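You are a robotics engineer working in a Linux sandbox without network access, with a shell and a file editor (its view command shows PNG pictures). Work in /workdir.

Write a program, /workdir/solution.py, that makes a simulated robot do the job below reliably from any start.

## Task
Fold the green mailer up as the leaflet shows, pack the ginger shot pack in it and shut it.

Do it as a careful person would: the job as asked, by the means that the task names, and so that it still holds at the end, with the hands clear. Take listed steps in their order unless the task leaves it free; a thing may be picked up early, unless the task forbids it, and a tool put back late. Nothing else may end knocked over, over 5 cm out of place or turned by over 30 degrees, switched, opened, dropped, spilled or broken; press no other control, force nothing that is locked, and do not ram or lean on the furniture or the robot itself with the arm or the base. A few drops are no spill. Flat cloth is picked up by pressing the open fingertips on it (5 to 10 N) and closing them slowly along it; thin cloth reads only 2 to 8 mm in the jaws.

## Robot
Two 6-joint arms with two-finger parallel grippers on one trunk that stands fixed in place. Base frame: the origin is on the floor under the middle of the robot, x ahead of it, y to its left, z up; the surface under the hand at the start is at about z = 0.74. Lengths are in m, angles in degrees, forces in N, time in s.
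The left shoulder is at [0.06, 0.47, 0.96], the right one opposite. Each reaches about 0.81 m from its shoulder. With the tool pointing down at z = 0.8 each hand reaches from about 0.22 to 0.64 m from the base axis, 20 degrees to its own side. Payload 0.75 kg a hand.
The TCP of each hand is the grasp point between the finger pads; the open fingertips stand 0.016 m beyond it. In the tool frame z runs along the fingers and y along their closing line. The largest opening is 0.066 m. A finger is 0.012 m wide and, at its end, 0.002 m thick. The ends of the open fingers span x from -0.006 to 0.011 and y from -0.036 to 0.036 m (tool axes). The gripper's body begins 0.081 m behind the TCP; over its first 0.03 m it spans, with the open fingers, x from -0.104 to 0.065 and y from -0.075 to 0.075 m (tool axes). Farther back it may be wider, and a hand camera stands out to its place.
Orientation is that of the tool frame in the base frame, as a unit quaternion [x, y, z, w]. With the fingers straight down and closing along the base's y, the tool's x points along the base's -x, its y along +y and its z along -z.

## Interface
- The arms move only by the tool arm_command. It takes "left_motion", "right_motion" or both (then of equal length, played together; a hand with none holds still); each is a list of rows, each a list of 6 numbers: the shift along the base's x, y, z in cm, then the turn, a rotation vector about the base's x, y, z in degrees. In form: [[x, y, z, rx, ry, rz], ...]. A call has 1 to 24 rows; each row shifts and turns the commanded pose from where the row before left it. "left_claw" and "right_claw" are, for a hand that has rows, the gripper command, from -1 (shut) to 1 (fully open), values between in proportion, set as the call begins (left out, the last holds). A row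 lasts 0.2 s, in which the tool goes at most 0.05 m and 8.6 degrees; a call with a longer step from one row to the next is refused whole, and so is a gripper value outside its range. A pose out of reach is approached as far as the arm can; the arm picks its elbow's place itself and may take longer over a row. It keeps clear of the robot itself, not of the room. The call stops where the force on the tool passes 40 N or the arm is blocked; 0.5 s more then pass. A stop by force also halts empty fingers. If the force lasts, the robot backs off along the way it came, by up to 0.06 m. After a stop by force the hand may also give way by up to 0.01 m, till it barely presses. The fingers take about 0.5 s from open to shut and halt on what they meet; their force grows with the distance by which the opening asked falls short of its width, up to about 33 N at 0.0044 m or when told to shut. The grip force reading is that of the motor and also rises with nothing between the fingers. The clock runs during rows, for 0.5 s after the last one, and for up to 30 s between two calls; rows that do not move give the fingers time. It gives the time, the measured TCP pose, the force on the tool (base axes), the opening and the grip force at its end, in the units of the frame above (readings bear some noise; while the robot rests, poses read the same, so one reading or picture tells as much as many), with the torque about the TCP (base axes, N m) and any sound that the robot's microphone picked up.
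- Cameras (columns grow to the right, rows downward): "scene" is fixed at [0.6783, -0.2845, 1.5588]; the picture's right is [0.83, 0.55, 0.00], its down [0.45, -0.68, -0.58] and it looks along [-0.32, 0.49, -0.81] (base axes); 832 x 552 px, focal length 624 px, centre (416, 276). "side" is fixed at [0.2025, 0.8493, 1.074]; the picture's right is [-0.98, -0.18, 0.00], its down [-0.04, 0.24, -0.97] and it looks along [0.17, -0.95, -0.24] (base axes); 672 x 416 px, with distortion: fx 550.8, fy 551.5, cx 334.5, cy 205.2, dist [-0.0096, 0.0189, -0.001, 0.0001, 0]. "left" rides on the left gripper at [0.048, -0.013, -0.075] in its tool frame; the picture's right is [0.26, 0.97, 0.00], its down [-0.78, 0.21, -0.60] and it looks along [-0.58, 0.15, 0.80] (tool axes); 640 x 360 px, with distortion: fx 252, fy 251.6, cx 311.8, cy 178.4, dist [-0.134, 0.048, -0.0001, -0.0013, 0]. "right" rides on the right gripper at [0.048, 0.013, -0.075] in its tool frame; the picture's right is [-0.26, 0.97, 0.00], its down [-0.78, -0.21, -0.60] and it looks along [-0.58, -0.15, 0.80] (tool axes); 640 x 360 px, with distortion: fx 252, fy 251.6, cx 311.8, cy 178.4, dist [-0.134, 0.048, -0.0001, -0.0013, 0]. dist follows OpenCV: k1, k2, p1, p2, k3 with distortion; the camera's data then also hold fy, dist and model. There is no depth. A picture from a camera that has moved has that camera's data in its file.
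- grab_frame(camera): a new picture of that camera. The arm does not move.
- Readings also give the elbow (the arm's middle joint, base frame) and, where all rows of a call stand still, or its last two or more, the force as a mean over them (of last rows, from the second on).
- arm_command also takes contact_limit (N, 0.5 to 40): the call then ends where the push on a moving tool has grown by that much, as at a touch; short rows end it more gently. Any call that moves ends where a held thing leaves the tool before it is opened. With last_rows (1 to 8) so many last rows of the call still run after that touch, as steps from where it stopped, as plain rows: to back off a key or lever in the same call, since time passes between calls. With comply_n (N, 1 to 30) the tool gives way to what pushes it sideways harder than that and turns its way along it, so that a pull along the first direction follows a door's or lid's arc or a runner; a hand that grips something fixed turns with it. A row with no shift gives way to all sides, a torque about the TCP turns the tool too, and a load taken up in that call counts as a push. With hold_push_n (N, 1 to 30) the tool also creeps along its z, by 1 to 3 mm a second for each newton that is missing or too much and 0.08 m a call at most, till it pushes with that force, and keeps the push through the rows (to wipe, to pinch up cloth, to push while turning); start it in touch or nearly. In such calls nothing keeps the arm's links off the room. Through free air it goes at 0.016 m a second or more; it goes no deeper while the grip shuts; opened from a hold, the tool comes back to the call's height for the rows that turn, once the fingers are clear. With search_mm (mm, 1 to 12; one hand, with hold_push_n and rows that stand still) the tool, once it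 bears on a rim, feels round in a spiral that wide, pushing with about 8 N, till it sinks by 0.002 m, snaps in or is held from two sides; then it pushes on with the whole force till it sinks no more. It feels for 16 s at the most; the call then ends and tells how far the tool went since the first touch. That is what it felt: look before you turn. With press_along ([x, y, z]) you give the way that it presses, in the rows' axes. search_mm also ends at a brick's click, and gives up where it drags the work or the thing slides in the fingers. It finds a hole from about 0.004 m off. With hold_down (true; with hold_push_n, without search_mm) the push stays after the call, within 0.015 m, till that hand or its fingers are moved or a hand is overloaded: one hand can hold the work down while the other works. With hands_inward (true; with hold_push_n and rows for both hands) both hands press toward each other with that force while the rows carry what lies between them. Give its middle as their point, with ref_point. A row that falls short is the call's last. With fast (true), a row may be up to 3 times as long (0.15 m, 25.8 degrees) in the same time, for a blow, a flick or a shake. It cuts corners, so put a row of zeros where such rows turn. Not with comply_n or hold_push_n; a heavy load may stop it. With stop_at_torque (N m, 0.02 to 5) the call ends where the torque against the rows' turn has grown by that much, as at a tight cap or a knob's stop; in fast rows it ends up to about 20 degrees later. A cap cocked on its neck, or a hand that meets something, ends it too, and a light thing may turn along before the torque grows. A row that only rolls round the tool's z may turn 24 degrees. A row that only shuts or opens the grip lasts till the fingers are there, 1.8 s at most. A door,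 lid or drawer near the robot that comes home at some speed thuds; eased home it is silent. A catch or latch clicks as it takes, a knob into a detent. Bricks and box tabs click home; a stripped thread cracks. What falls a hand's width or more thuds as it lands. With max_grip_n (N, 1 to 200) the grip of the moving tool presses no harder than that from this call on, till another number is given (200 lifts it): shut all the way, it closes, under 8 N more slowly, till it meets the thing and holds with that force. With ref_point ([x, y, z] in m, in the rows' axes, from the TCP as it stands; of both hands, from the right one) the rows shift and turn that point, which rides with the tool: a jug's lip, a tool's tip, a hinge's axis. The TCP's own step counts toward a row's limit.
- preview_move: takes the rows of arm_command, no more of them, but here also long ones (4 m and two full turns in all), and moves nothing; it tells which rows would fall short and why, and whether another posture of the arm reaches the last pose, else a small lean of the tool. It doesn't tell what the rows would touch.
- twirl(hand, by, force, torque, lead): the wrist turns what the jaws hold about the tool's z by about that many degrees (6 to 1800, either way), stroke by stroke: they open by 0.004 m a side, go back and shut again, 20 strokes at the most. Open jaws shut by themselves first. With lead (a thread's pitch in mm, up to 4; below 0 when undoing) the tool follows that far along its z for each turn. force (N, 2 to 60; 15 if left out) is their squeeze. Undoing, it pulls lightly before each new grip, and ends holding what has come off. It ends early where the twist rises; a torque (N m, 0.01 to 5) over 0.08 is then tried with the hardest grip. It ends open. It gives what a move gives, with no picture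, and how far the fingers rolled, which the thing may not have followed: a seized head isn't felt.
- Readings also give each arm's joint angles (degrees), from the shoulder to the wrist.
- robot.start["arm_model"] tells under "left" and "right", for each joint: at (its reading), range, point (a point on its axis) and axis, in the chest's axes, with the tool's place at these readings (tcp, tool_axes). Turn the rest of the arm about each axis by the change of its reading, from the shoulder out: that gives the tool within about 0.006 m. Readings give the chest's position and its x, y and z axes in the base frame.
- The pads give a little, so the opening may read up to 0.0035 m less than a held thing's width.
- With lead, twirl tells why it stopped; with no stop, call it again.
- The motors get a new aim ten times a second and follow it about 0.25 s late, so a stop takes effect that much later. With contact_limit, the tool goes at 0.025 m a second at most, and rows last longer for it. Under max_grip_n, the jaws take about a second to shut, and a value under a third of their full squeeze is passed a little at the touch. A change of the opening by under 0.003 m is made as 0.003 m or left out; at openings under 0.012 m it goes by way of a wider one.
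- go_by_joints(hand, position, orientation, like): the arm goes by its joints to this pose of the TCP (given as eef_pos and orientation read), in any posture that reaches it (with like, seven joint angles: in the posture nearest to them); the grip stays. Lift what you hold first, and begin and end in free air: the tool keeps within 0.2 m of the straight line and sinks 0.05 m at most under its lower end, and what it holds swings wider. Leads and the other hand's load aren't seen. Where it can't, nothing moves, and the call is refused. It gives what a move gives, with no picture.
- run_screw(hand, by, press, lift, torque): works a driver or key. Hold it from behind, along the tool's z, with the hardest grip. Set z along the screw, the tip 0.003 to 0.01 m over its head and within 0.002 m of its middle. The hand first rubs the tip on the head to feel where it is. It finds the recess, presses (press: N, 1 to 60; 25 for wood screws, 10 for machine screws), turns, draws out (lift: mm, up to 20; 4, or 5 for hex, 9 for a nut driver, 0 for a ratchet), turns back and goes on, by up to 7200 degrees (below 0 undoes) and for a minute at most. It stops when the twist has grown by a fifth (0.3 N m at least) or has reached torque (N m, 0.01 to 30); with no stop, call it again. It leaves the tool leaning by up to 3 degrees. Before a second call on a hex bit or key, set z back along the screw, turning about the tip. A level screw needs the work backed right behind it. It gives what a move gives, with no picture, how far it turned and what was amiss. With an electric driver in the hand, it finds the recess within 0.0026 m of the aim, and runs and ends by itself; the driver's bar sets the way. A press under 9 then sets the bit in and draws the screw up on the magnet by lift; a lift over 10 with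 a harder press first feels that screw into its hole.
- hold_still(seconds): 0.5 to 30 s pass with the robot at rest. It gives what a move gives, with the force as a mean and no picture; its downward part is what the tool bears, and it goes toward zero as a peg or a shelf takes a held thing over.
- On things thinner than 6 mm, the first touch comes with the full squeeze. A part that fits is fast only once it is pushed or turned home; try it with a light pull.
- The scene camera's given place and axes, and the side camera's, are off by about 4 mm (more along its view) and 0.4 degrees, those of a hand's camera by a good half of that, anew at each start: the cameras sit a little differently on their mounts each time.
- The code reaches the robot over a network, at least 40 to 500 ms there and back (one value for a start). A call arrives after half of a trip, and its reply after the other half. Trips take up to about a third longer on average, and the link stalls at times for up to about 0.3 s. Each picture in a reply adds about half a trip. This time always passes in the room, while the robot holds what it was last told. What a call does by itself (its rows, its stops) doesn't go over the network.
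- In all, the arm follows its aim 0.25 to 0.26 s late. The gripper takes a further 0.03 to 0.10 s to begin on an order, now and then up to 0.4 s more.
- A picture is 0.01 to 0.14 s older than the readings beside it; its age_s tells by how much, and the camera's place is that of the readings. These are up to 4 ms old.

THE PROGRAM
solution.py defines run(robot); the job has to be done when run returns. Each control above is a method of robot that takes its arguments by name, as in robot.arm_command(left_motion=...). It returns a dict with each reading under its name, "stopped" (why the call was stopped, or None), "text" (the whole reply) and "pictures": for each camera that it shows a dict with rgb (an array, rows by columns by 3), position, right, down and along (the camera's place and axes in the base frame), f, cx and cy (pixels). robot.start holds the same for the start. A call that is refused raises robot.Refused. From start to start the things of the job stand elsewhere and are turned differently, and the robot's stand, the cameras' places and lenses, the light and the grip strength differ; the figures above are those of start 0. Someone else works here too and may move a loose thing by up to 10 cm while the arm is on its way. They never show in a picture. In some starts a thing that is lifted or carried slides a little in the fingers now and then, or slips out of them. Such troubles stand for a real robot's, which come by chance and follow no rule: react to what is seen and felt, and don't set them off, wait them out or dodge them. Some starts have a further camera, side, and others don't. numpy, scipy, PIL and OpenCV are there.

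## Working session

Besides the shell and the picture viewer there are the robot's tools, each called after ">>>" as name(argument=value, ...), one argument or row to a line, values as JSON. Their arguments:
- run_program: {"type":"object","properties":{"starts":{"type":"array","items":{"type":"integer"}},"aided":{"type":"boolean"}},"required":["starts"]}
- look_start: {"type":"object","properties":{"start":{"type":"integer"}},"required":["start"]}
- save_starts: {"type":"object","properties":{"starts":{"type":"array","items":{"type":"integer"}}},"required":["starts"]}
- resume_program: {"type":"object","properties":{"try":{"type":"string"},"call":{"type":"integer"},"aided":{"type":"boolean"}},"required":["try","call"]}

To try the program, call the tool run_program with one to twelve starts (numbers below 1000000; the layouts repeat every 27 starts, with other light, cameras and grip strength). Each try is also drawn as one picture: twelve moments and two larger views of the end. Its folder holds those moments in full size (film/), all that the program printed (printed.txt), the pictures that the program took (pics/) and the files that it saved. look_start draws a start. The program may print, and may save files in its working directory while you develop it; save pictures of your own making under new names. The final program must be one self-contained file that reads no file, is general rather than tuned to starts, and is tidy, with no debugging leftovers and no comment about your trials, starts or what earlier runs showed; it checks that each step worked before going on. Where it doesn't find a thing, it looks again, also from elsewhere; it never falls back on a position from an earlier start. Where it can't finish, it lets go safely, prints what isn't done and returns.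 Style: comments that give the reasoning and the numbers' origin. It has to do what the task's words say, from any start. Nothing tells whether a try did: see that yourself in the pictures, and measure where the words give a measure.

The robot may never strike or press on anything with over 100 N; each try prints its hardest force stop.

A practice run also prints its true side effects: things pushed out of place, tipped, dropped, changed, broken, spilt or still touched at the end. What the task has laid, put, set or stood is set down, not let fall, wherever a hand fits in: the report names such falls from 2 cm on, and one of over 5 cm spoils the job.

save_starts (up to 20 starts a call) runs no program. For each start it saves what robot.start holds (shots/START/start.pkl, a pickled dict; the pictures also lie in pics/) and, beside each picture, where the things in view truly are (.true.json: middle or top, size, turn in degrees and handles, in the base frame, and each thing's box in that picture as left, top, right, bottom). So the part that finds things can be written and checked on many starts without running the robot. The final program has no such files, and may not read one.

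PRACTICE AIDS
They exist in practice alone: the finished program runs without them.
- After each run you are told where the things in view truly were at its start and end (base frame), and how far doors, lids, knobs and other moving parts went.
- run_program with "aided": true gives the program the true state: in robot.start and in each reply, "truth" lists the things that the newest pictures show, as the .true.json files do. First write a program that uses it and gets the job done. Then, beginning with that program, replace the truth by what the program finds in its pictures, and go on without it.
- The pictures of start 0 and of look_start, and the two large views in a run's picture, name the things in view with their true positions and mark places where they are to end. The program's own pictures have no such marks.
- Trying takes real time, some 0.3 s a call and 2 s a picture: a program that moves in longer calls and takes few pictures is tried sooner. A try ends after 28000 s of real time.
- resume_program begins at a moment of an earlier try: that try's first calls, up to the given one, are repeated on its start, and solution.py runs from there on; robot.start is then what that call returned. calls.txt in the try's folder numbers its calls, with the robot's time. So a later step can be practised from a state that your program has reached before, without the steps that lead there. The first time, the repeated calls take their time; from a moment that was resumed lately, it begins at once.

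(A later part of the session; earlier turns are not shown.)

>>> run_program(
  starts=[405,406,407,408,409,410,411,412,413,414,415,416],
)

```text
start 405: the program ran to its end; ended at 1254 s after 623 calls; force stops 0; side effects: none; picture: runs/085_start405/film.png
truly, at the start (base frame, m): green mailer middle [0.283, 0.094, 0.741], turned -70.0 degrees; ginger shot pack middle [0.393, -0.127, 0.758], turned 5.0 degrees; green mailer inside top [0.287, 0.096, 0.743], turned -70.0 degrees; green mailer right inner wall middle [0.341, -0.062, 0.741], turned to 0.0 degrees (shut 90.0, open 0.0); green mailer right wall top middle [0.332, -0.037, 0.741], turned to 0.0 degrees (shut 90.0, open 0.0); green mailer right outer wall middle [0.322, -0.011, 0.741], turned to 0.0 degrees (shut 90.0, open 0.0); green mailer right back ear middle [0.391, 0.02, 0.741], turned to 0.0 degrees (shut 90.0, open 0.0); green mailer right front ear middle [0.25, -0.032, 0.741], turned to -0.0 degrees (shut 90.0, open 0.0); kale wad middle [0.381, -0.25, 0.764], turned -85.0 degrees; green mailer right lid wing middle [0.459, 0.059, 0.741], turned to 0.0 degrees (shut 90.0, open 0.0); green mailer front wall middle [0.211, 0.068, 0.741], turned to 0.0 degrees (shut 90.0, open 0.0); green mailer back wall middle [0.355, 0.121, 0.741], turned to -0.0 degrees (shut 90.0, open 0.0); pineapple cube middle [0.31, -0.275, 0.764], turned -111.0 degrees; kale wad middle [0.377, -0.307, 0.764], turned -98.0 degrees; green mailer lid middle [0.425, 0.147, 0.741], turned to -0.0 degrees (shut 90.0, open 0.0); green mailer left back ear middle [0.316, 0.221, 0.741], turned to 0.0 degrees (shut 90.0, open 0.0)
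truly, at the end (base frame, m): green mailer middle [0.357, -0.004, 0.741], turned -97.0 degrees; ginger shot pack middle [0.359, -0.003, 0.761], turned -98.0 degrees; green mailer inside top [0.361, -0.004, 0.743], turned -97.0 degrees; kale wad middle [0.381, -0.25, 0.764], turned -85.0 degrees; pineapple cube middle [0.31, -0.275, 0.764], turned -111.0 degrees; green mailer right wall top middle [0.347, -0.088, 0.789], turned to 94.0 degrees (shut 90.0, open 0.0); green mailer left wall top middle [0.367, 0.081, 0.789], turned to 89.7 degrees (shut 90.0, open 0.0); kale wad middle [0.377, -0.307, 0.764], turned -98.0 degrees; green mailer right outer wall middle [0.346, -0.092, 0.766], turned to 89.4 degrees (shut 90.0, open 0.0); green mailer right back ear middle [0.376, -0.092, 0.763], turned to 89.5 degrees (shut 90.0, open 0.0); green mailer right inner wall middle [0.347, -0.085, 0.765], turned to 85.1 degrees (shut 90.0, open 0.0); green mailer left front ear middle [0.337, 0.084, 0.764], turned to 89.4 degrees (shut 90.0, open 0.0); green mailer left outer wall middle [0.368, 0.084, 0.766], turned to 89.4 degrees (shut 90.0, open 0.0); green mailer right lid wing middle [0.348, -0.076, 0.77], turned to 103.0 degrees (shut 90.0, open 0.0); green mailer right front ear middle [0.317, -0.085, 0.764], turned to 89.4 degrees (shut 90.0, open 0.0); green mailer left inner wall middle [0.367, 0.077, 0.766], turned to 89.4 degrees (shut 90.0, open 0.0)
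truly, parts that move: green mailer right inner wall turns from 90 (shut) to 0 (open) degrees: 0 at the start, 0 to 101.2 on the way, 85.1 at the end; green mailer right wall top turns from 90 (shut) to 0 (open) degrees: 0 at the start, -0.2 to 95.9 on the way, 94 at the end; green mailer right outer wall turns from 90 (shut) to 0 (open) degrees: 0 at the start, 0 to 90.5 on the way, 89.4 at the end; green mailer right back ear turns from 90 (shut) to 0 (open) degrees: 0 at the start, -8.9 to 149.1 on the way, 89.5 at the end; green mailer right front ear turns from 90 (shut) to 0 (open) degrees: -0 at the start, -14.5 to 150.3 on the way, 89.4 at the end; green mailer right lid wing turns from 90 (shut) to 0 (open) degrees: 0 at the start, 0 to 172 on the way, 103 at the end; green mailer front wall turns from 90 (shut) to 0 (open) degrees: 0 at the start, 0 to 141.4 on the way, 89.1 at the end; green mailer back wall turns from 90 (shut) to 0 (open) degrees: -0 at the start, -0 to 140.3 on the way, 91.4 at the end
The mailer is folded, packed and shut.

start 406: the program ran to its end; ended at 1231 s after 640 calls; force stops 0; side effects: none; picture: runs/085_start406/film.png
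truly, at the start (base frame, m): green mailer middle [0.311, 0.012, 0.741], turned -81.0 degrees; ginger shot pack middle [0.465, -0.211, 0.758], turned 86.0 degrees; green mailer inside top [0.315, 0.012, 0.743], turned -81.0 degrees; green mailer right inner wall middle [0.337, -0.153, 0.741], turned to 0.0 degrees (shut 90.0, open 0.0); green mailer right wall top middle [0.333, -0.126, 0.741], turned to 0.0 degrees (shut 90.0, open 0.0); kale wad middle [0.431, -0.35, 0.764], turned -85.0 degrees; pineapple cube middle [0.36, -0.375, 0.764], turned -111.0 degrees; green mailer left outer wall middle [0.293, 0.123, 0.741], turned to -0.0 degrees (shut 90.0, open 0.0); green mailer left wall top middle [0.289, 0.15, 0.741], turned to 0.0 degrees (shut 90.0, open 0.0); green mailer left back ear middle [0.368, 0.13, 0.741], turned to 0.0 degrees (shut 90.0, open 0.0); green mailer right outer wall middle [0.328, -0.099, 0.741], turned to 0.0 degrees (shut 90.0, open 0.0); green mailer left inner wall middle [0.285, 0.176, 0.741], turned to 0.0 degrees (shut 90.0, open 0.0); green mailer right back ear middle [0.402, -0.083, 0.741], turned to 0.0 degrees (shut 90.0, open 0.0); green mailer left front ear middle [0.22, 0.106, 0.741], turned to -0.0 degrees (shut 90.0, open 0.0); green mailer right front ear middle [0.253, -0.106, 0.741], turned to -0.0 degrees (shut 90.0, open 0.0); green mailer back wall middle [0.386, 0.024, 0.741], turned to -0.0 degrees (shut 90.0, open 0.0)
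truly, at the end (base frame, m): green mailer middle [0.361, 0.018, 0.741], turned -96.0 degrees; ginger shot pack middle [0.362, 0.02, 0.761], turned 83.0 degrees; green mailer inside top [0.365, 0.018, 0.743], turned -96.0 degrees; green mailer right wall top middle [0.352, -0.067, 0.789], turned to 94.2 degrees (shut 90.0, open 0.0); green mailer left wall top middle [0.371, 0.103, 0.789], turned to 89.8 degrees (shut 90.0, open 0.0); green mailer right outer wall middle [0.351, -0.07, 0.766], turned to 89.4 degrees (shut 90.0, open 0.0); green mailer left outer wall middle [0.371, 0.106, 0.766], turned to 89.4 degrees (shut 90.0, open 0.0); green mailer left front ear middle [0.341, 0.106, 0.764], turned to 89.4 degrees (shut 90.0, open 0.0); green mailer right back ear middle [0.381, -0.07, 0.763], turned to 89.5 degrees (shut 90.0, open 0.0); green mailer right inner wall middle [0.352, -0.063, 0.765], turned to 84.9 degrees (shut 90.0, open 0.0); green mailer left inner wall middle [0.37, 0.099, 0.766], turned to 89.4 degrees (shut 90.0, open 0.0); green mailer right front ear middle [0.322, -0.063, 0.764], turned to 89.4 degrees (shut 90.0, open 0.0); green mailer right lid wing middle [0.353, -0.054, 0.77], turned to 103.2 degrees (shut 90.0, open 0.0); green mailer left lid wing middle [0.369, 0.091, 0.77], turned to 101.5 degrees (shut 90.0, open 0.0); green mailer left back ear middle [0.4, 0.099, 0.763], turned to 89.5 degrees (shut 90.0, open 0.0); kale wad middle [0.431, -0.35, 0.764], turned -85.0 degrees
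truly, parts that move: green mailer right inner wall turns from 90 (shut) to 0 (open) degrees: 0 at the start, 0 to 99.1 on the way, 84.9 at the end; green mailer right wall top turns from 90 (shut) to 0 (open) degrees: 0 at the start, -0.2 to 98.5 on the way, 94.2 at the end; green mailer left outer wall turns from 90 (shut) to 0 (open) degrees: -0 at the start, -0 to 90.6 on the way, 89.4 at the end; green mailer left wall top turns from 90 (shut) to 0 (open) degrees: 0 at the start, 0 to 99.5 on the way, 89.8 at the end; green mailer left back ear turns from 90 (shut) to 0 (open) degrees: 0 at the start, -11.2 to 148 on the way, 89.5 at the end; green mailer right outer wall turns from 90 (shut) to 0 (open) degrees: 0 at the start, 0 to 90.6 on the way, 89.4 at the end; green mailer left inner wall turns from 90 (shut) to 0 (open) degrees: 0 at the start, 0 to 109.6 on the way, 89.4 at the end; green mailer right back ear turns from 90 (shut) to 0 (open) degrees: 0 at the start, -11.2 to 149.9 on the way, 89.5 at the end
The mailer is folded, packed and shut.

start 407: the program ran to its end; ended at 562 s after 322 calls; force stops 0; side effects: none; picture: runs/085_start407/film.png
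truly, at the start (base frame, m): green mailer middle [0.34, 0.206, 0.741], turned -69.0 degrees; ginger shot pack middle [0.368, -0.099, 0.758], turned -158.0 degrees; green mailer inside top [0.344, 0.208, 0.743], turned -69.0 degrees; green mailer left back ear middle [0.372, 0.334, 0.741], turned to 0.0 degrees (shut 90.0, open 0.0); green mailer left lid wing middle [0.449, 0.348, 0.741], turned to 0.0 degrees (shut 90.0, open 0.0); green mailer left inner wall middle [0.281, 0.362, 0.741], turned to 0.0 degrees (shut 90.0, open 0.0); green mailer left wall top middle [0.29, 0.337, 0.741], turned to 0.0 degrees (shut 90.0, open 0.0); green mailer left outer wall middle [0.3, 0.312, 0.741], turned to -0.0 degrees (shut 90.0, open 0.0); green mailer right front ear middle [0.307, 0.079, 0.741], turned to -0.0 degrees (shut 90.0, open 0.0); green mailer back wall middle [0.412, 0.233, 0.741], turned to -0.0 degrees (shut 90.0, open 0.0); green mailer right inner wall middle [0.399, 0.05, 0.741], turned to 0.0 degrees (shut 90.0, open 0.0); green mailer lid middle [0.482, 0.26, 0.741], turned to -0.0 degrees (shut 90.0, open 0.0); green mailer right wall top middle [0.389, 0.076, 0.741], turned to 0.0 degrees (shut 90.0, open 0.0); pineapple cube middle [0.31, -0.225, 0.764], turned -111.0 degrees; kale wad middle [0.381, -0.2, 0.764], turned -85.0 degrees; green mailer left front ear middle [0.232, 0.28, 0.741], turned to -0.0 degrees (shut 90.0, open 0.0)
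truly, at the end (base frame, m): green mailer middle [0.345, 0.073, 0.742], turned -53.0 degrees; ginger shot pack middle [0.491, -0.22, 0.758], turned -105.0 degrees; green mailer inside top [0.349, 0.076, 0.743], turned -53.0 degrees; green mailer left lid wing middle [0.337, 0.185, 0.841], turned to 1.3 degrees (shut 90.0, open 0.0); kale wad middle [0.381, -0.2, 0.764], turned -85.0 degrees; pineapple cube middle [0.31, -0.225, 0.764], turned -111.0 degrees; kale wad middle [0.377, -0.257, 0.764], turned -98.0 degrees; green mailer left back ear middle [0.327, 0.193, 0.764], turned to -6.8 degrees (shut 90.0, open 0.0); green mailer right front ear middle [0.35, -0.058, 0.744], turned to 0.1 degrees (shut 90.0, open 0.0); pineapple cube middle [0.305, -0.285, 0.764], turned -97.0 degrees; small chopping board middle [0.345, -0.285, 0.746], turned -90.0 degrees; green mailer left inner wall middle [0.245, 0.206, 0.742], turned to -0.0 degrees (shut 90.0, open 0.0); green mailer left wall top middle [0.261, 0.185, 0.742], turned to 0.3 degrees (shut 90.0, open 0.0); kale wad middle [0.385, -0.315, 0.764], turned -110.0 degrees; green mailer right inner wall middle [0.446, -0.06, 0.741], turned to 0.1 degrees (shut 90.0, open 0.0); green mailer tuck flap middle [0.398, 0.113, 0.911], turned to 0.9 degrees (shut 90.0, open 0.0)
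truly, parts that move: green mailer left back ear turns from 90 (shut) to 0 (open) degrees: 0 at the start, -19.5 to 0.1 on the way, -6.8 at the end; green mailer left lid wing turns from 90 (shut) to 0 (open) degrees: 0 at the start, 0 to 6.9 on the way, 1.3 at the end; green mailer left inner wall turns from 90 (shut) to 0 (open) degrees: 0 at the start, 0 to 0 on the way, -0 at the end; green mailer left wall top turns from 90 (shut) to 0 (open) degrees: 0 at the start, 0 to 0.3 on the way, 0.3 at the end; green mailer left outer wall turns from 90 (shut) to 0 (open) degrees: -0 at the start, -0 to 0.1 on the way, 0 at the end; green mailer right front ear turns from 90 (shut) to 0 (open) degrees: -0 at the start, -0 to 0.1 on the way, 0.1 at the end; green mailer back wall turns from 90 (shut) to 0 (open) degrees: -0 at the start, -0 to 144.8 on the way, 84.6 at the end; green mailer right inner wall turns from 90 (shut) to 0 (open) degrees: 0 at the start, 0 to 0.2 on the way, 0.1 at the end
While folding the left ears: the front wall is not between the fingers.
While folding the left ears: the front wall is not between the fingers.
While folding the left ears: the front wall is not between the fingers.
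While folding the left ears: the front wall is not between the fingers.
Stopped: folding the left ears did not succeed. Not done: folding the left ears, folding the right ears, locking the right side wall, locking the left side wall, putting the pack in, folding the left wing, folding the right wing and the tuck flap, shutting the lid, pressing the lid home.

start 408: the program ran to its end; ended at 1077 s after 608 calls; force stops 0; side effects: none; picture: runs/085_start408/film.png
truly, at the start (base frame, m): green mailer middle [0.289, -0.012, 0.741], turned -79.0 degrees; ginger shot pack middle [0.495, -0.178, 0.758], turned -51.0 degrees; green mailer inside top [0.293, -0.012, 0.743], turned -79.0 degrees; pineapple cube middle [0.36, -0.325, 0.764], turned -111.0 degrees; kale wad middle [0.431, -0.3, 0.764], turned -85.0 degrees; green mailer left outer wall middle [0.268, 0.098, 0.741], turned to -0.0 degrees (shut 90.0, open 0.0); green mailer left wall top middle [0.263, 0.125, 0.741], turned to 0.0 degrees (shut 90.0, open 0.0); green mailer right inner wall middle [0.321, -0.176, 0.741], turned to 0.0 degrees (shut 90.0, open 0.0); green mailer left back ear middle [0.343, 0.107, 0.741], turned to 0.0 degrees (shut 90.0, open 0.0); green mailer back wall middle [0.364, 0.002, 0.741], turned to -0.0 degrees (shut 90.0, open 0.0); green mailer left front ear middle [0.195, 0.079, 0.741], turned to -0.0 degrees (shut 90.0, open 0.0); green mailer right wall top middle [0.315, -0.15, 0.741], turned to 0.0 degrees (shut 90.0, open 0.0); green mailer front wall middle [0.214, -0.027, 0.741], turned to 0.0 degrees (shut 90.0, open 0.0); green mailer left inner wall middle [0.258, 0.151, 0.741], turned to 0.0 degrees (shut 90.0, open 0.0);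 kale wad middle [0.427, -0.357, 0.764], turned -98.0 degrees; green mailer right outer wall middle [0.31, -0.123, 0.741], turned to 0.0 degrees (shut 90.0, open 0.0)
truly, at the end (base frame, m): green mailer middle [0.36, 0.004, 0.741], turned -94.0 degrees; ginger shot pack middle [0.363, 0.004, 0.761], turned 85.0 degrees; green mailer inside top [0.364, 0.004, 0.743], turned -94.0 degrees; green mailer left wall top middle [0.365, 0.089, 0.789], turned to 91.5 degrees (shut 90.0, open 0.0); green mailer right wall top middle [0.354, -0.081, 0.79], turned to 86.9 degrees (shut 90.0, open 0.0); pineapple cube middle [0.36, -0.325, 0.764], turned -111.0 degrees; green mailer left outer wall middle [0.365, 0.092, 0.766], turned to 89.4 degrees (shut 90.0, open 0.0); green mailer right outer wall middle [0.354, -0.084, 0.766], turned to 89.4 degrees (shut 90.0, open 0.0); green mailer left front ear middle [0.335, 0.091, 0.764], turned to 89.4 degrees (shut 90.0, open 0.0); kale wad middle [0.431, -0.3, 0.764], turned -85.0 degrees; green mailer left inner wall middle [0.365, 0.085, 0.766], turned to 87.7 degrees (shut 90.0, open 0.0); green mailer right inner wall middle [0.355, -0.077, 0.766], turned to 92.3 degrees (shut 90.0, open 0.0); green mailer right back ear middle [0.384, -0.083, 0.763], turned to 89.5 degrees (shut 90.0, open 0.0); green mailer left lid wing middle [0.364, 0.077, 0.77], turned to 101.9 degrees (shut 90.0, open 0.0); green mailer right front ear middle [0.324, -0.079, 0.764], turned to 89.4 degrees (shut 90.0, open 0.0); green mailer right lid wing middle [0.355, -0.069, 0.77], turned to 103.0 degrees (shut 90.0, open 0.0)
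truly, parts that move: green mailer left outer wall turns from 90 (shut) to 0 (open) degrees: -0 at the start, -0 to 90.6 on the way, 89.4 at the end; green mailer left wall top turns from 90 (shut) to 0 (open) degrees: 0 at the start, 0 to 99.9 on the way, 91.5 at the end; green mailer right inner wall turns from 90 (shut) to 0 (open) degrees: 0 at the start, 0 to 107.9 on the way, 92.3 at the end; green mailer left back ear turns from 90 (shut) to 0 (open) degrees: 0 at the start, -9.7 to 145.9 on the way, 89.5 at the end; green mailer back wall turns from 90 (shut) to 0 (open) degrees: -0 at the start, -0 to 140.7 on the way, 91.5 at the end; green mailer left front ear turns from 90 (shut) to 0 (open) degrees: -0 at the start, -13.7 to 146.9 on the way, 89.4 at the end; green mailer right wall top turns from 90 (shut) to 0 (open) degrees: 0 at the start, -0.2 to 97.6 on the way, 86.9 at the end; green mailer front wall turns from 90 (shut) to 0 (open) degrees: 0 at the start, 0 to 141.1 on the way, 89 at the end
The mailer is folded, packed and shut.

start 409: the program ran to its end; ended at 1349 s after 652 calls; force stops 0; side effects: none; picture: runs/085_start409/film.png
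truly, at the start (base frame, m): green mailer middle [0.274, -0.063, 0.741], turned -94.0 degrees; ginger shot pack middle [0.568, -0.273, 0.758], turned 27.0 degrees; green mailer inside top [0.278, -0.064, 0.743], turned -94.0 degrees; pineapple cube middle [0.36, -0.375, 0.764], turned -111.0 degrees; pineapple cube middle [0.355, -0.435, 0.764], turned -97.0 degrees; kale wad middle [0.431, -0.35, 0.764], turned -85.0 degrees; green mailer right inner wall middle [0.263, -0.23, 0.741], turned to 0.0 degrees (shut 90.0, open 0.0); kale wad middle [0.427, -0.407, 0.764], turned -98.0 degrees; green mailer right wall top middle [0.265, -0.203, 0.741], turned to 0.0 degrees (shut 90.0, open 0.0); green mailer left back ear middle [0.357, 0.039, 0.741], turned to 0.0 degrees (shut 90.0, open 0.0); small chopping board middle [0.395, -0.435, 0.746], turned -90.0 degrees; green mailer back wall middle [0.351, -0.069, 0.741], turned to -0.0 degrees (shut 90.0, open 0.0); green mailer left lid wing middle [0.433, 0.02, 0.741], turned to 0.0 degrees (shut 90.0, open 0.0); green mailer right back ear middle [0.342, -0.176, 0.741], turned to 0.0 degrees (shut 90.0, open 0.0); green mailer left outer wall middle [0.282, 0.049, 0.741], turned to -0.0 degrees (shut 90.0, open 0.0); green mailer right outer wall middle [0.267, -0.176, 0.741], turned to 0.0 degrees (shut 90.0, open 0.0)
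truly, at the end (base frame, m): green mailer middle [0.361, 0.012, 0.741], turned -97.0 degrees; ginger shot pack middle [0.38, 0.008, 0.761], turned 83.0 degrees; green mailer inside top [0.365, 0.011, 0.743], turned -97.0 degrees; green mailer left wall top middle [0.37, 0.097, 0.789], turned to 94.5 degrees (shut 90.0, open 0.0); green mailer right wall top middle [0.351, -0.073, 0.789], turned to 91.4 degrees (shut 90.0, open 0.0); green mailer left outer wall middle [0.371, 0.1, 0.766], turned to 89.4 degrees (shut 90.0, open 0.0); green mailer left front ear middle [0.34, 0.1, 0.764], turned to 89.4 degrees (shut 90.0, open 0.0); green mailer right outer wall middle [0.35, -0.076, 0.766], turned to 89.4 degrees (shut 90.0, open 0.0); green mailer left inner wall middle [0.37, 0.093, 0.765], turned to 84.7 degrees (shut 90.0, open 0.0); green mailer right back ear middle [0.38, -0.076, 0.764], turned to 89.4 degrees (shut 90.0, open 0.0); green mailer left lid wing middle [0.369, 0.085, 0.77], turned to 102.1 degrees (shut 90.0, open 0.0); green mailer right inner wall middle [0.351, -0.069, 0.766], turned to 87.8 degrees (shut 90.0, open 0.0); green mailer left back ear middle [0.4, 0.093, 0.764], turned to 89.5 degrees (shut 90.0, open 0.0); green mailer right lid wing middle [0.352, -0.061, 0.77], turned to 103.4 degrees (shut 90.0, open 0.0); green mailer right front ear middle [0.321, -0.069, 0.764], turned to 89.4 degrees (shut 90.0, open 0.0); kale wad middle [0.431, -0.35, 0.764], turned -85.0 degrees
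truly, parts that move: green mailer right inner wall turns from 90 (shut) to 0 (open) degrees: 0 at the start, 0 to 109.5 on the way, 87.8 at the end; green mailer right wall top turns from 90 (shut) to 0 (open) degrees: 0 at the start, -0.2 to 98.6 on the way, 91.4 at the end; green mailer left back ear turns from 90 (shut) to 0 (open) degrees: 0 at the start, -20.6 to 150.2 on the way, 89.5 at the end; green mailer back wall turns from 90 (shut) to 0 (open) degrees: -0 at the start, -0 to 145.2 on the way, 91.2 at the end; green mailer left lid wing turns from 90 (shut) to 0 (open) degrees: 0 at the start, 0 to 172 on the way, 102.1 at the end; green mailer right back ear turns from 90 (shut) to 0 (open) degrees: 0 at the start, -20.6 to 151.3 on the way, 89.4 at the end; green mailer left outer wall turns from 90 (shut) to 0 (open) degrees: -0 at the start, -0 to 90.6 on the way, 89.4 at the end; green mailer right outer wall turns from 90 (shut) to 0 (open) degrees: 0 at the start, 0 to 90.7 on the way, 89.4 at the end
The mailer is folded, packed and shut.

start 410: the program ran to its end; ended at 1328 s after 639 calls; force stops 0; side effects: tb kale1 on the floor; tb kale2 was pushed out of place; tb kale1 was pushed out of place; gift shots was dropped, not set down; ginger shot pack was let fall 9 cm into its place; picture: runs/085_start410/film.png
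truly, at the start (base frame, m): green mailer middle [0.391, -0.025, 0.741], turned -89.0 degrees; ginger shot pack middle [0.603, -0.212, 0.758], turned -118.0 degrees; green mailer inside top [0.395, -0.025, 0.743], turned -89.0 degrees; green mailer left front ear middle [0.314, 0.081, 0.741], turned to -0.0 degrees (shut 90.0, open 0.0); green mailer left outer wall middle [0.389, 0.088, 0.741], turned to -0.0 degrees (shut 90.0, open 0.0); green mailer left wall top middle [0.388, 0.115, 0.741], turned to 0.0 degrees (shut 90.0, open 0.0); green mailer left inner wall middle [0.387, 0.142, 0.741], turned to 0.0 degrees (shut 90.0, open 0.0); green mailer front wall middle [0.315, -0.026, 0.741], turned to 0.0 degrees (shut 90.0, open 0.0); green mailer left back ear middle [0.464, 0.084, 0.741], turned to 0.0 degrees (shut 90.0, open 0.0); green mailer back wall middle [0.468, -0.023, 0.741], turned to -0.0 degrees (shut 90.0, open 0.0); green mailer left lid wing middle [0.542, 0.073, 0.741], turned to 0.0 degrees (shut 90.0, open 0.0); pineapple cube middle [0.41, -0.375, 0.764], turned -111.0 degrees; green mailer right front ear middle [0.318, -0.134, 0.741], turned to -0.0 degrees (shut 90.0, open 0.0); green mailer right outer wall middle [0.394, -0.137, 0.741], turned to 0.0 degrees (shut 90.0, open 0.0); green mailer lid middle [0.542, -0.021, 0.741], turned to -0.0 degrees (shut 90.0, open 0.0); green mailer right inner wall middle [0.395, -0.191, 0.741], turned to 0.0 degrees (shut 90.0, open 0.0)
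truly, at the end (base frame, m): green mailer middle [0.589, -0.298, 0.792], turned 104.0 degrees; ginger shot pack middle [0.552, -0.297, 0.766], turned 104.0 degrees; green mailer inside top [0.586, -0.299, 0.789], turned 104.0 degrees; green mailer front wall middle [0.577, -0.301, 0.849], turned to 89.0 degrees (shut 90.0, open 0.0); green mailer left front ear middle [0.593, -0.385, 0.827], turned to 89.4 degrees (shut 90.0, open 0.0); green mailer left wall top middle [0.562, -0.392, 0.803], turned to 78.4 degrees (shut 90.0, open 0.0); green mailer left inner wall middle [0.583, -0.383, 0.798], turned to 100.6 degrees (shut 90.0, open 0.0); green mailer left outer wall middle [0.586, -0.39, 0.798], turned to 89.5 degrees (shut 90.0, open 0.0); green mailer right front ear middle [0.553, -0.219, 0.827], turned to 89.4 degrees (shut 90.0, open 0.0); green mailer right wall top middle [0.522, -0.226, 0.803], turned to 78.3 degrees (shut 90.0, open 0.0); green mailer lid middle [0.483, -0.324, 0.761], turned to 0.6 degrees (shut 90.0, open 0.0); green mailer right inner wall middle [0.545, -0.225, 0.798], turned to 100.6 degrees (shut 90.0, open 0.0); green mailer left back ear middle [0.58, -0.388, 0.768], turned to 89.4 degrees (shut 90.0, open 0.0); green mailer right outer wall middle [0.545, -0.218, 0.798], turned to 89.5 degrees (shut 90.0, open 0.0); green mailer left lid wing middle [0.504, -0.415, 0.762], turned to 1.0 degrees (shut 90.0, open 0.0); green mailer tuck flap middle [0.416, -0.34, 0.777], turned to 0.8 degrees (shut 90.0, open 0.0)
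truly, parts that move: green mailer left front ear turns from 90 (shut) to 0 (open) degrees: -0 at the start, -7.3 to 141.9 on the way, 89.4 at the end; green mailer left outer wall turns from 90 (shut) to 0 (open) degrees: -0 at the start, -0 to 90.6 on the way, 89.5 at the end; green mailer left wall top turns from 90 (shut) to 0 (open) degrees: 0 at the start, 0 to 99.4 on the way, 78.4 at the end; green mailer left inner wall turns from 90 (shut) to 0 (open) degrees: 0 at the start, 0 to 100.6 on the way, 100.6 at the end; green mailer front wall turns from 90 (shut) to 0 (open) degrees: 0 at the start, 0 to 138 on the way, 89 at the end; green mailer left back ear turns from 90 (shut) to 0 (open) degrees: 0 at the start, -11.9 to 147.6 on the way, 89.4 at the end; green mailer back wall turns from 90 (shut) to 0 (open) degrees: -0 at the start, -0 to 141.7 on the way, 89 at the end; green mailer left lid wing turns from 90 (shut) to 0 (open) degrees: 0 at the start, 0 to 3.7 on the way, 1 at the end
While putting the pack in: the mailer is not seen as it should be.
While putting the pack in: the pack is not to be seen.
Stopped: the mailer is not seen as it should be. Not done: putting the pack in, folding the left wing, folding the right wing and the tuck flap, shutting the lid, pressing the lid home.

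start 411: the program ran to its end; ended at 1116 s after 622 calls; force stops 0; side effects: none; picture: runs/085_start411/film.png
truly, at the start (base frame, m): green mailer middle [0.333, 0.093, 0.741], turned -111.0 degrees; ginger shot pack middle [0.421, -0.131, 0.758], turned -167.0 degrees; green mailer inside top [0.336, 0.092, 0.743], turned -111.0 degrees; green mailer right back ear middle [0.365, -0.034, 0.741], turned to 0.0 degrees (shut 90.0, open 0.0); green mailer right inner wall middle [0.274, -0.063, 0.741], turned to 0.0 degrees (shut 90.0, open 0.0); green mailer right wall top middle [0.284, -0.038, 0.741], turned to 0.0 degrees (shut 90.0, open 0.0); green mailer right outer wall middle [0.293, -0.012, 0.741], turned to 0.0 degrees (shut 90.0, open 0.0); green mailer right lid wing middle [0.443, -0.049, 0.741], turned to 0.0 degrees (shut 90.0, open 0.0); kale wad middle [0.381, -0.25, 0.764], turned -85.0 degrees; pineapple cube middle [0.31, -0.275, 0.764], turned -111.0 degrees; green mailer right front ear middle [0.224, 0.019, 0.741], turned to -0.0 degrees (shut 90.0, open 0.0); green mailer back wall middle [0.404, 0.066, 0.741], turned to -0.0 degrees (shut 90.0, open 0.0); green mailer front wall middle [0.261, 0.12, 0.741], turned to 0.0 degrees (shut 90.0, open 0.0); green mailer lid middle [0.474, 0.04, 0.741], turned to -0.0 degrees (shut 90.0, open 0.0); kale wad middle [0.377, -0.307, 0.764], turned -98.0 degrees; green mailer left front ear middle [0.3, 0.22, 0.741], turned to -0.0 degrees (shut 90.0, open 0.0)
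truly, at the end (base frame, m): green mailer middle [0.349, 0.001, 0.741], turned -98.0 degrees; ginger shot pack middle [0.349, -0.002, 0.761], turned -95.0 degrees; green mailer inside top [0.353, 0.0, 0.743], turned -98.0 degrees; kale wad middle [0.381, -0.25, 0.764], turned -85.0 degrees; pineapple cube middle [0.31, -0.275, 0.764], turned -111.0 degrees; green mailer right wall top middle [0.338, -0.083, 0.789], turned to 94.1 degrees (shut 90.0, open 0.0); green mailer left wall top middle [0.361, 0.085, 0.79], turned to 87.8 degrees (shut 90.0, open 0.0); kale wad middle [0.377, -0.307, 0.764], turned -98.0 degrees; green mailer right outer wall middle [0.337, -0.087, 0.766], turned to 89.4 degrees (shut 90.0, open 0.0); green mailer left front ear middle [0.331, 0.089, 0.764], turned to 89.4 degrees (shut 90.0, open 0.0); green mailer right back ear middle [0.367, -0.087, 0.763], turned to 89.5 degrees (shut 90.0, open 0.0); green mailer left outer wall middle [0.361, 0.089, 0.766], turned to 89.4 degrees (shut 90.0, open 0.0); green mailer right inner wall middle [0.338, -0.08, 0.765], turned to 85.0 degrees (shut 90.0, open 0.0); green mailer right lid wing middle [0.339, -0.071, 0.77], turned to 103.2 degrees (shut 90.0, open 0.0); green mailer right front ear middle [0.308, -0.079, 0.764], turned to 89.4 degrees (shut 90.0, open 0.0); green mailer left inner wall middle [0.36, 0.082, 0.766], turned to 91.4 degrees (shut 90.0, open 0.0)
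truly, parts that move: green mailer right back ear turns from 90 (shut) to 0 (open) degrees: 0 at the start, -13.4 to 149.2 on the way, 89.5 at the end; green mailer right inner wall turns from 90 (shut) to 0 (open) degrees: 0 at the start, 0 to 99.8 on the way, 85 at the end; green mailer right wall top turns from 90 (shut) to 0 (open) degrees: 0 at the start, -0.2 to 98.1 on the way, 94.1 at the end; green mailer right outer wall turns from 90 (shut) to 0 (open) degrees: 0 at the start, 0 to 90.6 on the way, 89.4 at the end; green mailer right lid wing turns from 90 (shut) to 0 (open) degrees: 0 at the start, 0 to 172 on the way, 103.2 at the end; green mailer right front ear turns from 90 (shut) to 0 (open) degrees: -0 at the start, -13.7 to 147.7 on the way, 89.4 at the end; green mailer back wall turns from 90 (shut) to 0 (open) degrees: -0 at the start, -0 to 142.5 on the way, 91.5 at the end; green mailer front wall turns from 90 (shut) to 0 (open) degrees: 0 at the start, 0 to 141 on the way, 89 at the end
The mailer is folded, packed and shut.

start 412: the program ran to its end; ended at 1122 s after 641 calls; force stops 0; side effects: none; picture: runs/085_start412/film.png
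truly, at the start (base frame, m): green mailer middle [0.268, 0.012, 0.741], turned -127.0 degrees; ginger shot pack middle [0.409, -0.276, 0.758], turned 163.0 degrees; green mailer inside top [0.271, 0.009, 0.743], turned -127.0 degrees; green mailer left outer wall middle [0.336, 0.101, 0.741], turned to -0.0 degrees (shut 90.0, open 0.0); green mailer left wall top middle [0.353, 0.123, 0.741], turned to 0.0 degrees (shut 90.0, open 0.0); green mailer left back ear middle [0.393, 0.051, 0.741], turned to 0.0 degrees (shut 90.0, open 0.0); green mailer left inner wall middle [0.369, 0.144, 0.741], turned to 0.0 degrees (shut 90.0, open 0.0); green mailer left front ear middle [0.273, 0.143, 0.741], turned to -0.0 degrees (shut 90.0, open 0.0); green mailer back wall middle [0.328, -0.035, 0.741], turned to -0.0 degrees (shut 90.0, open 0.0); green mailer right lid wing middle [0.332, -0.156, 0.741], turned to 0.0 degrees (shut 90.0, open 0.0); green mailer left lid wing middle [0.446, -0.007, 0.741], turned to 0.0 degrees (shut 90.0, open 0.0); kale wad middle [0.381, -0.4, 0.764], turned -85.0 degrees; green mailer front wall middle [0.207, 0.058, 0.741], turned to 0.0 degrees (shut 90.0, open 0.0); pineapple cube middle [0.31, -0.425, 0.764], turned -111.0 degrees; green mailer lid middle [0.388, -0.081, 0.741], turned to -0.0 degrees (shut 90.0, open 0.0); green mailer right back ear middle [0.262, -0.119, 0.741], turned to 0.0 degrees (shut 90.0, open 0.0)
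truly, at the end (base frame, m): green mailer middle [0.366, -0.001, 0.741], turned -99.0 degrees; ginger shot pack middle [0.36, -0.003, 0.761], turned -94.0 degrees; green mailer inside top [0.37, -0.002, 0.743], turned -99.0 degrees; green mailer right wall top middle [0.353, -0.085, 0.789], turned to 92.0 degrees (shut 90.0, open 0.0); green mailer left wall top middle [0.379, 0.083, 0.789], turned to 90.0 degrees (shut 90.0, open 0.0); green mailer left front ear middle [0.349, 0.088, 0.764], turned to 89.4 degrees (shut 90.0, open 0.0); green mailer right outer wall middle [0.353, -0.088, 0.766], turned to 89.4 degrees (shut 90.0, open 0.0); green mailer left outer wall middle [0.379, 0.087, 0.766], turned to 89.4 degrees (shut 90.0, open 0.0); green mailer right back ear middle [0.383, -0.089, 0.764], turned to 89.5 degrees (shut 90.0, open 0.0); green mailer right inner wall middle [0.354, -0.081, 0.766], turned to 87.2 degrees (shut 90.0, open 0.0); green mailer left inner wall middle [0.378, 0.08, 0.766], turned to 89.1 degrees (shut 90.0, open 0.0); green mailer right lid wing middle [0.355, -0.073, 0.77], turned to 102.4 degrees (shut 90.0, open 0.0); green mailer left lid wing middle [0.377, 0.072, 0.77], turned to 101.4 degrees (shut 90.0, open 0.0); green mailer left back ear middle [0.408, 0.079, 0.764], turned to 89.5 degrees (shut 90.0, open 0.0); kale wad middle [0.381, -0.4, 0.764], turned -85.0 degrees; green mailer lid middle [0.367, -0.001, 0.787], turned to 91.2 degrees (shut 90.0, open 0.0)
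truly, parts that move: green mailer left outer wall turns from 90 (shut) to 0 (open) degrees: -0 at the start, -0 to 90.6 on the way, 89.4 at the end; green mailer left wall top turns from 90 (shut) to 0 (open) degrees: 0 at the start, 0 to 99.9 on the way, 90 at the end; green mailer left back ear turns from 90 (shut) to 0 (open) degrees: 0 at the start, -24.2 to 142.9 on the way, 89.5 at the end; green mailer left inner wall turns from 90 (shut) to 0 (open) degrees: 0 at the start, 0 to 102.3 on the way, 89.1 at the end; green mailer left front ear turns from 90 (shut) to 0 (open) degrees: -0 at the start, -7.4 to 145.4 on the way, 89.4 at the end; green mailer back wall turns from 90 (shut) to 0 (open) degrees: -0 at the start, -0 to 146.5 on the way, 91.4 at the end; green mailer right lid wing turns from 90 (shut) to 0 (open) degrees: 0 at the start, 0 to 172 on the way, 102.4 at the end; green mailer left lid wing turns from 90 (shut) to 0 (open) degrees: 0 at the start, 0 to 172 on the way, 101.4 at the end
The mailer is folded, packed and shut.

start 413: the program ran to its end; ended at 1422 s after 662 calls; force stops 0; side effects: none; picture: runs/085_start413/film.png
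truly, at the start (base frame, m): green mailer middle [0.281, 0.052, 0.741], turned -100.0 degrees; ginger shot pack middle [0.394, -0.21, 0.758], turned 71.0 degrees; green mailer inside top [0.285, 0.051, 0.743], turned -100.0 degrees; kale wad middle [0.381, -0.35, 0.764], turned -85.0 degrees; green mailer right lid wing middle [0.416, -0.067, 0.741], turned to 0.0 degrees (shut 90.0, open 0.0); green mailer right back ear middle [0.337, -0.067, 0.741], turned to 0.0 degrees (shut 90.0, open 0.0); pineapple cube middle [0.31, -0.375, 0.764], turned -111.0 degrees; green mailer right inner wall middle [0.253, -0.113, 0.741], turned to 0.0 degrees (shut 90.0, open 0.0); kale wad middle [0.377, -0.407, 0.764], turned -98.0 degrees; green mailer right wall top middle [0.258, -0.086, 0.741], turned to 0.0 degrees (shut 90.0, open 0.0); green mailer right outer wall middle [0.262, -0.059, 0.741], turned to 0.0 degrees (shut 90.0, open 0.0); green mailer left outer wall middle [0.3, 0.162, 0.741], turned to -0.0 degrees (shut 90.0, open 0.0); green mailer lid middle [0.431, 0.026, 0.741], turned to -0.0 degrees (shut 90.0, open 0.0); green mailer left wall top middle [0.305, 0.189, 0.741], turned to 0.0 degrees (shut 90.0, open 0.0); green mailer left back ear middle [0.374, 0.145, 0.741], turned to 0.0 degrees (shut 90.0, open 0.0); green mailer tuck flap middle [0.501, 0.014, 0.741], turned to 0.0 degrees (shut 90.0, open 0.0)
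truly, at the end (base frame, m): green mailer middle [0.35, -0.005, 0.741], turned -96.0 degrees; ginger shot pack middle [0.353, -0.008, 0.761], turned 84.0 degrees; green mailer inside top [0.354, -0.006, 0.743], turned -96.0 degrees; green mailer right wall top middle [0.342, -0.09, 0.789], turned to 94.1 degrees (shut 90.0, open 0.0); green mailer left wall top middle [0.359, 0.08, 0.79], turned to 85.6 degrees (shut 90.0, open 0.0); green mailer right outer wall middle [0.342, -0.093, 0.766], turned to 89.4 degrees (shut 90.0, open 0.0); green mailer left outer wall middle [0.359, 0.083, 0.766], turned to 89.4 degrees (shut 90.0, open 0.0); green mailer left front ear middle [0.329, 0.082, 0.764], turned to 89.4 degrees (shut 90.0, open 0.0); green mailer right back ear middle [0.371, -0.093, 0.764], turned to 89.5 degrees (shut 90.0, open 0.0); green mailer right inner wall middle [0.343, -0.086, 0.765], turned to 85.1 degrees (shut 90.0, open 0.0); green mailer left inner wall middle [0.358, 0.076, 0.766], turned to 93.5 degrees (shut 90.0, open 0.0); green mailer right lid wing middle [0.343, -0.078, 0.77], turned to 103.4 degrees (shut 90.0, open 0.0); green mailer right front ear middle [0.312, -0.087, 0.764], turned to 89.4 degrees (shut 90.0, open 0.0); green mailer left lid wing middle [0.358, 0.068, 0.77], turned to 101.8 degrees (shut 90.0, open 0.0); green mailer left back ear middle [0.388, 0.077, 0.764], turned to 89.5 degrees (shut 90.0, open 0.0); kale wad middle [0.381, -0.35, 0.764], turned -85.0 degrees
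truly, parts that move: green mailer right lid wing turns from 90 (shut) to 0 (open) degrees: 0 at the start, 0 to 172 on the way, 103.4 at the end; green mailer right back ear turns from 90 (shut) to 0 (open) degrees: 0 at the start, -20.5 to 148.5 on the way, 89.5 at the end; green mailer right inner wall turns from 90 (shut) to 0 (open) degrees: 0 at the start, 0 to 101.7 on the way, 85.1 at the end; green mailer right wall top turns from 90 (shut) to 0 (open) degrees: 0 at the start, -0.2 to 99.2 on the way, 94.1 at the end; green mailer right outer wall turns from 90 (shut) to 0 (open) degrees: 0 at the start, 0 to 90.5 on the way, 89.4 at the end; green mailer left outer wall turns from 90 (shut) to 0 (open) degrees: -0 at the start, -0 to 90.6 on the way, 89.4 at the end; green mailer lid turns from 90 (shut) to 0 (open) degrees: -0 at the start, -1.9 to 91.3 on the way, 91.3 at the end; green mailer left wall top turns from 90 (shut) to 0 (open) degrees: 0 at the start, 0 to 99.5 on the way, 85.6 at the end
The mailer is folded, packed and shut.

start 414: the program ran to its end; ended at 1371 s after 608 calls; force stops 0; side effects: none; picture: runs/085_start414/film.png
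truly, at the start (base frame, m): green mailer middle [0.314, 0.214, 0.741], turned -84.0 degrees; ginger shot pack middle [0.448, -0.11, 0.758], turned -9.0 degrees; green mailer inside top [0.318, 0.215, 0.743], turned -84.0 degrees; green mailer right inner wall middle [0.332, 0.049, 0.741], turned to 0.0 degrees (shut 90.0, open 0.0); green mailer right wall top middle [0.329, 0.075, 0.741], turned to 0.0 degrees (shut 90.0, open 0.0); green mailer left wall top middle [0.299, 0.353, 0.741], turned to 0.0 degrees (shut 90.0, open 0.0); green mailer left outer wall middle [0.302, 0.326, 0.741], turned to -0.0 degrees (shut 90.0, open 0.0); green mailer left inner wall middle [0.296, 0.38, 0.741], turned to 0.0 degrees (shut 90.0, open 0.0); green mailer left back ear middle [0.377, 0.329, 0.741], turned to 0.0 degrees (shut 90.0, open 0.0); green mailer right outer wall middle [0.326, 0.102, 0.741], turned to -0.0 degrees (shut 90.0, open 0.0); green mailer left front ear middle [0.228, 0.313, 0.741], turned to -0.0 degrees (shut 90.0, open 0.0); green mailer right back ear middle [0.4, 0.115, 0.741], turned to 0.0 degrees (shut 90.0, open 0.0); kale wad middle [0.381, -0.25, 0.764], turned -85.0 degrees; green mailer right front ear middle [0.25, 0.099, 0.741], turned to -0.0 degrees (shut 90.0, open 0.0); green mailer left lid wing middle [0.456, 0.324, 0.741], turned to 0.0 degrees (shut 90.0, open 0.0); green mailer back wall middle [0.39, 0.223, 0.741], turned to -0.0 degrees (shut 90.0, open 0.0)
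truly, at the end (base frame, m): green mailer middle [0.36, -0.002, 0.741], turned -98.0 degrees; ginger shot pack middle [0.364, -0.003, 0.761], turned 81.0 degrees; green mailer inside top [0.364, -0.002, 0.743], turned -98.0 degrees; kale wad middle [0.381, -0.25, 0.764], turned -85.0 degrees; pineapple cube middle [0.31, -0.275, 0.764], turned -111.0 degrees; green mailer right wall top middle [0.348, -0.086, 0.79], turned to 88.3 degrees (shut 90.0, open 0.0); kale wad middle [0.377, -0.307, 0.764], turned -98.0 degrees; green mailer left wall top middle [0.372, 0.083, 0.79], turned to 85.7 degrees (shut 90.0, open 0.0); green mailer right outer wall middle [0.348, -0.089, 0.766], turned to 89.4 degrees (shut 90.0, open 0.0); green mailer right back ear middle [0.377, -0.09, 0.764], turned to 89.5 degrees (shut 90.0, open 0.0); green mailer left front ear middle [0.342, 0.087, 0.764], turned to 89.4 degrees (shut 90.0, open 0.0); green mailer left outer wall middle [0.373, 0.086, 0.766], turned to 89.4 degrees (shut 90.0, open 0.0); green mailer right inner wall middle [0.349, -0.082, 0.766], turned to 90.8 degrees (shut 90.0, open 0.0); green mailer left inner wall middle [0.372, 0.079, 0.766], turned to 93.4 degrees (shut 90.0, open 0.0); green mailer right lid wing middle [0.35, -0.074, 0.77], turned to 102.6 degrees (shut 90.0, open 0.0); green mailer right front ear middle [0.318, -0.082, 0.764], turned to 89.4 degrees (shut 90.0, open 0.0)
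truly, parts that move: green mailer right inner wall turns from 90 (shut) to 0 (open) degrees: 0 at the start, 0 to 100.3 on the way, 90.8 at the end; green mailer right wall top turns from 90 (shut) to 0 (open) degrees: 0 at the start, -0.2 to 98.8 on the way, 88.3 at the end; green mailer left wall top turns from 90 (shut) to 0 (open) degrees: 0 at the start, 0 to 99 on the way, 85.7 at the end; green mailer left outer wall turns from 90 (shut) to 0 (open) degrees: -0 at the start, -0 to 90.6 on the way, 89.4 at the end; green mailer left inner wall turns from 90 (shut) to 0 (open) degrees: 0 at the start, 0 to 100.3 on the way, 93.4 at the end; green mailer left back ear turns from 90 (shut) to 0 (open) degrees: 0 at the start, -17 to 144 on the way, 89.5 at the end; green mailer right outer wall turns from 90 (shut) to 0 (open) degrees: -0 at the start, -0 to 90.9 on the way, 89.4 at the end; green mailer left front ear turns from 90 (shut) to 0 (open) degrees: -0 at the start, -11.6 to 148.7 on the way, 89.4 at the end
The mailer is folded, packed and shut.

start 415: the program ran to its end; ended at 1067 s after 608 calls; force stops 0; side effects: none; picture: runs/085_start415/film.png
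truly, at the start (base frame, m): green mailer middle [0.326, 0.103, 0.741], turned -68.0 degrees; ginger shot pack middle [0.427, -0.116, 0.758], turned 15.0 degrees; green mailer inside top [0.33, 0.104, 0.743], turned -68.0 degrees; green mailer right inner wall middle [0.387, -0.052, 0.741], turned to 0.0 degrees (shut 90.0, open 0.0); green mailer right wall top middle [0.378, -0.028, 0.741], turned to 0.0 degrees (shut 90.0, open 0.0); green mailer right front ear middle [0.296, -0.025, 0.741], turned to -0.0 degrees (shut 90.0, open 0.0); green mailer right outer wall middle [0.368, -0.002, 0.741], turned to 0.0 degrees (shut 90.0, open 0.0); green mailer left outer wall middle [0.285, 0.207, 0.741], turned to -0.0 degrees (shut 90.0, open 0.0); green mailer right back ear middle [0.436, 0.03, 0.741], turned to 0.0 degrees (shut 90.0, open 0.0); green mailer left wall top middle [0.275, 0.233, 0.741], turned to 0.0 degrees (shut 90.0, open 0.0); green mailer left back ear middle [0.357, 0.23, 0.741], turned to 0.0 degrees (shut 90.0, open 0.0); kale wad middle [0.381, -0.3, 0.764], turned -85.0 degrees; green mailer left front ear middle [0.217, 0.175, 0.741], turned to -0.0 degrees (shut 90.0, open 0.0); green mailer back wall middle [0.398, 0.131, 0.741], turned to -0.0 degrees (shut 90.0, open 0.0); green mailer left inner wall middle [0.265, 0.258, 0.741], turned to 0.0 degrees (shut 90.0, open 0.0); green mailer front wall middle [0.255, 0.075, 0.741], turned to 0.0 degrees (shut 90.0, open 0.0)
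truly, at the end (base frame, m): green mailer middle [0.363, 0.0, 0.741], turned -94.0 degrees; ginger shot pack middle [0.365, -0.001, 0.761], turned 84.0 degrees; green mailer inside top [0.367, 0.0, 0.743], turned -94.0 degrees; kale wad middle [0.381, -0.3, 0.764], turned -85.0 degrees; green mailer left wall top middle [0.369, 0.085, 0.79], turned to 88.9 degrees (shut 90.0, open 0.0); green mailer right wall top middle [0.357, -0.085, 0.789], turned to 93.2 degrees (shut 90.0, open 0.0); green mailer left outer wall middle [0.37, 0.088, 0.766], turned to 89.4 degrees (shut 90.0, open 0.0); green mailer right outer wall middle [0.356, -0.088, 0.766], turned to 89.4 degrees (shut 90.0, open 0.0); green mailer left front ear middle [0.339, 0.087, 0.764], turned to 89.4 degrees (shut 90.0, open 0.0); pineapple cube middle [0.31, -0.325, 0.764], turned -111.0 degrees; green mailer left inner wall middle [0.369, 0.081, 0.766], turned to 90.2 degrees (shut 90.0, open 0.0); green mailer right inner wall middle [0.357, -0.081, 0.766], turned to 86.0 degrees (shut 90.0, open 0.0); green mailer right back ear middle [0.386, -0.087, 0.764], turned to 89.5 degrees (shut 90.0, open 0.0); green mailer right front ear middle [0.326, -0.083, 0.764], turned to 89.4 degrees (shut 90.0, open 0.0); green mailer left lid wing middle [0.368, 0.073, 0.77], turned to 101.9 degrees (shut 90.0, open 0.0); green mailer right lid wing middle [0.357, -0.073, 0.77], turned to 103.4 degrees (shut 90.0, open 0.0)
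truly, parts that move: green mailer right inner wall turns from 90 (shut) to 0 (open) degrees: 0 at the start, 0 to 99.9 on the way, 86 at the end; green mailer right wall top turns from 90 (shut) to 0 (open) degrees: 0 at the start, -0.1 to 99 on the way, 93.2 at the end; green mailer right front ear turns from 90 (shut) to 0 (open) degrees: -0 at the start, -7.5 to 144.2 on the way, 89.4 at the end; green mailer right outer wall turns from 90 (shut) to 0 (open) degrees: 0 at the start, 0 to 90.5 on the way, 89.4 at the end; green mailer left outer wall turns from 90 (shut) to 0 (open) degrees: -0 at the start, -0 to 90.6 on the way, 89.4 at the end; green mailer right back ear turns from 90 (shut) to 0 (open) degrees: 0 at the start, -18.9 to 150.9 on the way, 89.5 at the end; green mailer left wall top turns from 90 (shut) to 0 (open) degrees: 0 at the start, 0 to 99 on the way, 88.9 at the end; green mailer left back ear turns from 90 (shut) to 0 (open) degrees: 0 at the start, -18.9 to 146.1 on the way, 89.5 at the end
The mailer is folded, packed and shut.

start 416: the program ran to its end; ended at 1306 s after 617 calls; force stops 0; side effects: none; picture: runs/085_start416/film.png
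truly, at the start (base frame, m): green mailer middle [0.383, 0.127, 0.741], turned -67.0 degrees; ginger shot pack middle [0.661, -0.172, 0.758], turned 0.0 degrees; green mailer inside top [0.387, 0.129, 0.743], turned -67.0 degrees; small mixer base middle [0.375, -0.675, 0.758], turned -90.0 degrees; green mailer left outer wall middle [0.339, 0.23, 0.741], turned to -0.0 degrees (shut 90.0, open 0.0); green mailer left wall top middle [0.328, 0.255, 0.741], turned to 0.0 degrees (shut 90.0, open 0.0); green mailer left inner wall middle [0.317, 0.28, 0.741], turned to 0.0 degrees (shut 90.0, open 0.0); green mailer left back ear middle [0.41, 0.255, 0.741], turned to 0.0 degrees (shut 90.0, open 0.0); green mailer left front ear middle [0.272, 0.196, 0.741], turned to -0.0 degrees (shut 90.0, open 0.0); drying rest middle [0.415, -0.79, 0.747], turned -90.0 degrees; green mailer back wall middle [0.454, 0.157, 0.741], turned to -0.0 degrees (shut 90.0, open 0.0); green mailer left lid wing middle [0.486, 0.274, 0.741], turned to 0.0 degrees (shut 90.0, open 0.0); green mailer front wall middle [0.313, 0.097, 0.741], turned to 0.0 degrees (shut 90.0, open 0.0); green mailer lid middle [0.522, 0.187, 0.741], turned to -0.0 degrees (shut 90.0, open 0.0); travel blender motor middle [0.535, -0.54, 0.791], turned -90.0 degrees; green mailer right outer wall middle [0.428, 0.024, 0.741], turned to 0.0 degrees (shut 90.0, open 0.0)
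truly, at the end (base frame, m): green mailer middle [0.37, 0.009, 0.741], turned -93.0 degrees; ginger shot pack middle [0.373, 0.011, 0.761], turned 84.0 degrees; green mailer inside top [0.374, 0.009, 0.743], turned -93.0 degrees; pineapple cube middle [0.41, -0.275, 0.764], turned -111.0 degrees; green mailer left wall top middle [0.375, 0.094, 0.79], turned to 86.5 degrees (shut 90.0, open 0.0); green mailer right wall top middle [0.366, -0.076, 0.789], turned to 94.1 degrees (shut 90.0, open 0.0); green mailer left outer wall middle [0.375, 0.098, 0.766], turned to 89.4 degrees (shut 90.0, open 0.0); green mailer right outer wall middle [0.366, -0.079, 0.766], turned to 89.4 degrees (shut 90.0, open 0.0); green mailer left front ear middle [0.345, 0.096, 0.764], turned to 89.4 degrees (shut 90.0, open 0.0); green mailer left inner wall middle [0.375, 0.09, 0.766], turned to 92.7 degrees (shut 90.0, open 0.0); green mailer right inner wall middle [0.366, -0.072, 0.765], turned to 85.1 degrees (shut 90.0, open 0.0); green mailer right front ear middle [0.335, -0.074, 0.764], turned to 89.4 degrees (shut 90.0, open 0.0); green mailer right back ear middle [0.395, -0.077, 0.763], turned to 89.5 degrees (shut 90.0, open 0.0); green mailer left lid wing middle [0.374, 0.083, 0.77], turned to 101.7 degrees (shut 90.0, open 0.0); green mailer right lid wing middle [0.366, -0.064, 0.77], turned to 103.4 degrees (shut 90.0, open 0.0); kale wad middle [0.481, -0.25, 0.764], turned -85.0 degrees
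truly, parts that move: green mailer left outer wall turns from 90 (shut) to 0 (open) degrees: -0 at the start, -0 to 90.6 on the way, 89.4 at the end; green mailer left wall top turns from 90 (shut) to 0 (open) degrees: 0 at the start, 0 to 99.8 on the way, 86.5 at the end; green mailer left inner wall turns from 90 (shut) to 0 (open) degrees: 0 at the start, 0 to 106.7 on the way, 92.7 at the end; green mailer left back ear turns from 90 (shut) to 0 (open) degrees: 0 at the start, -12.1 to 147.1 on the way, 89.5 at the end; green mailer left front ear turns from 90 (shut) to 0 (open) degrees: -0 at the start, -10.5 to 144.2 on the way, 89.4 at the end; green mailer back wall turns from 90 (shut) to 0 (open) degrees: -0 at the start, -0 to 141.8 on the way, 91.5 at the end; green mailer left lid wing turns from 90 (shut) to 0 (open) degrees: 0 at the start, 0 to 172 on the way, 101.7 at the end; green mailer front wall turns from 90 (shut) to 0 (open) degrees: 0 at the start, 0 to 139.6 on the way, 89.1 at the end
The mailer is folded, packed and shut.
```

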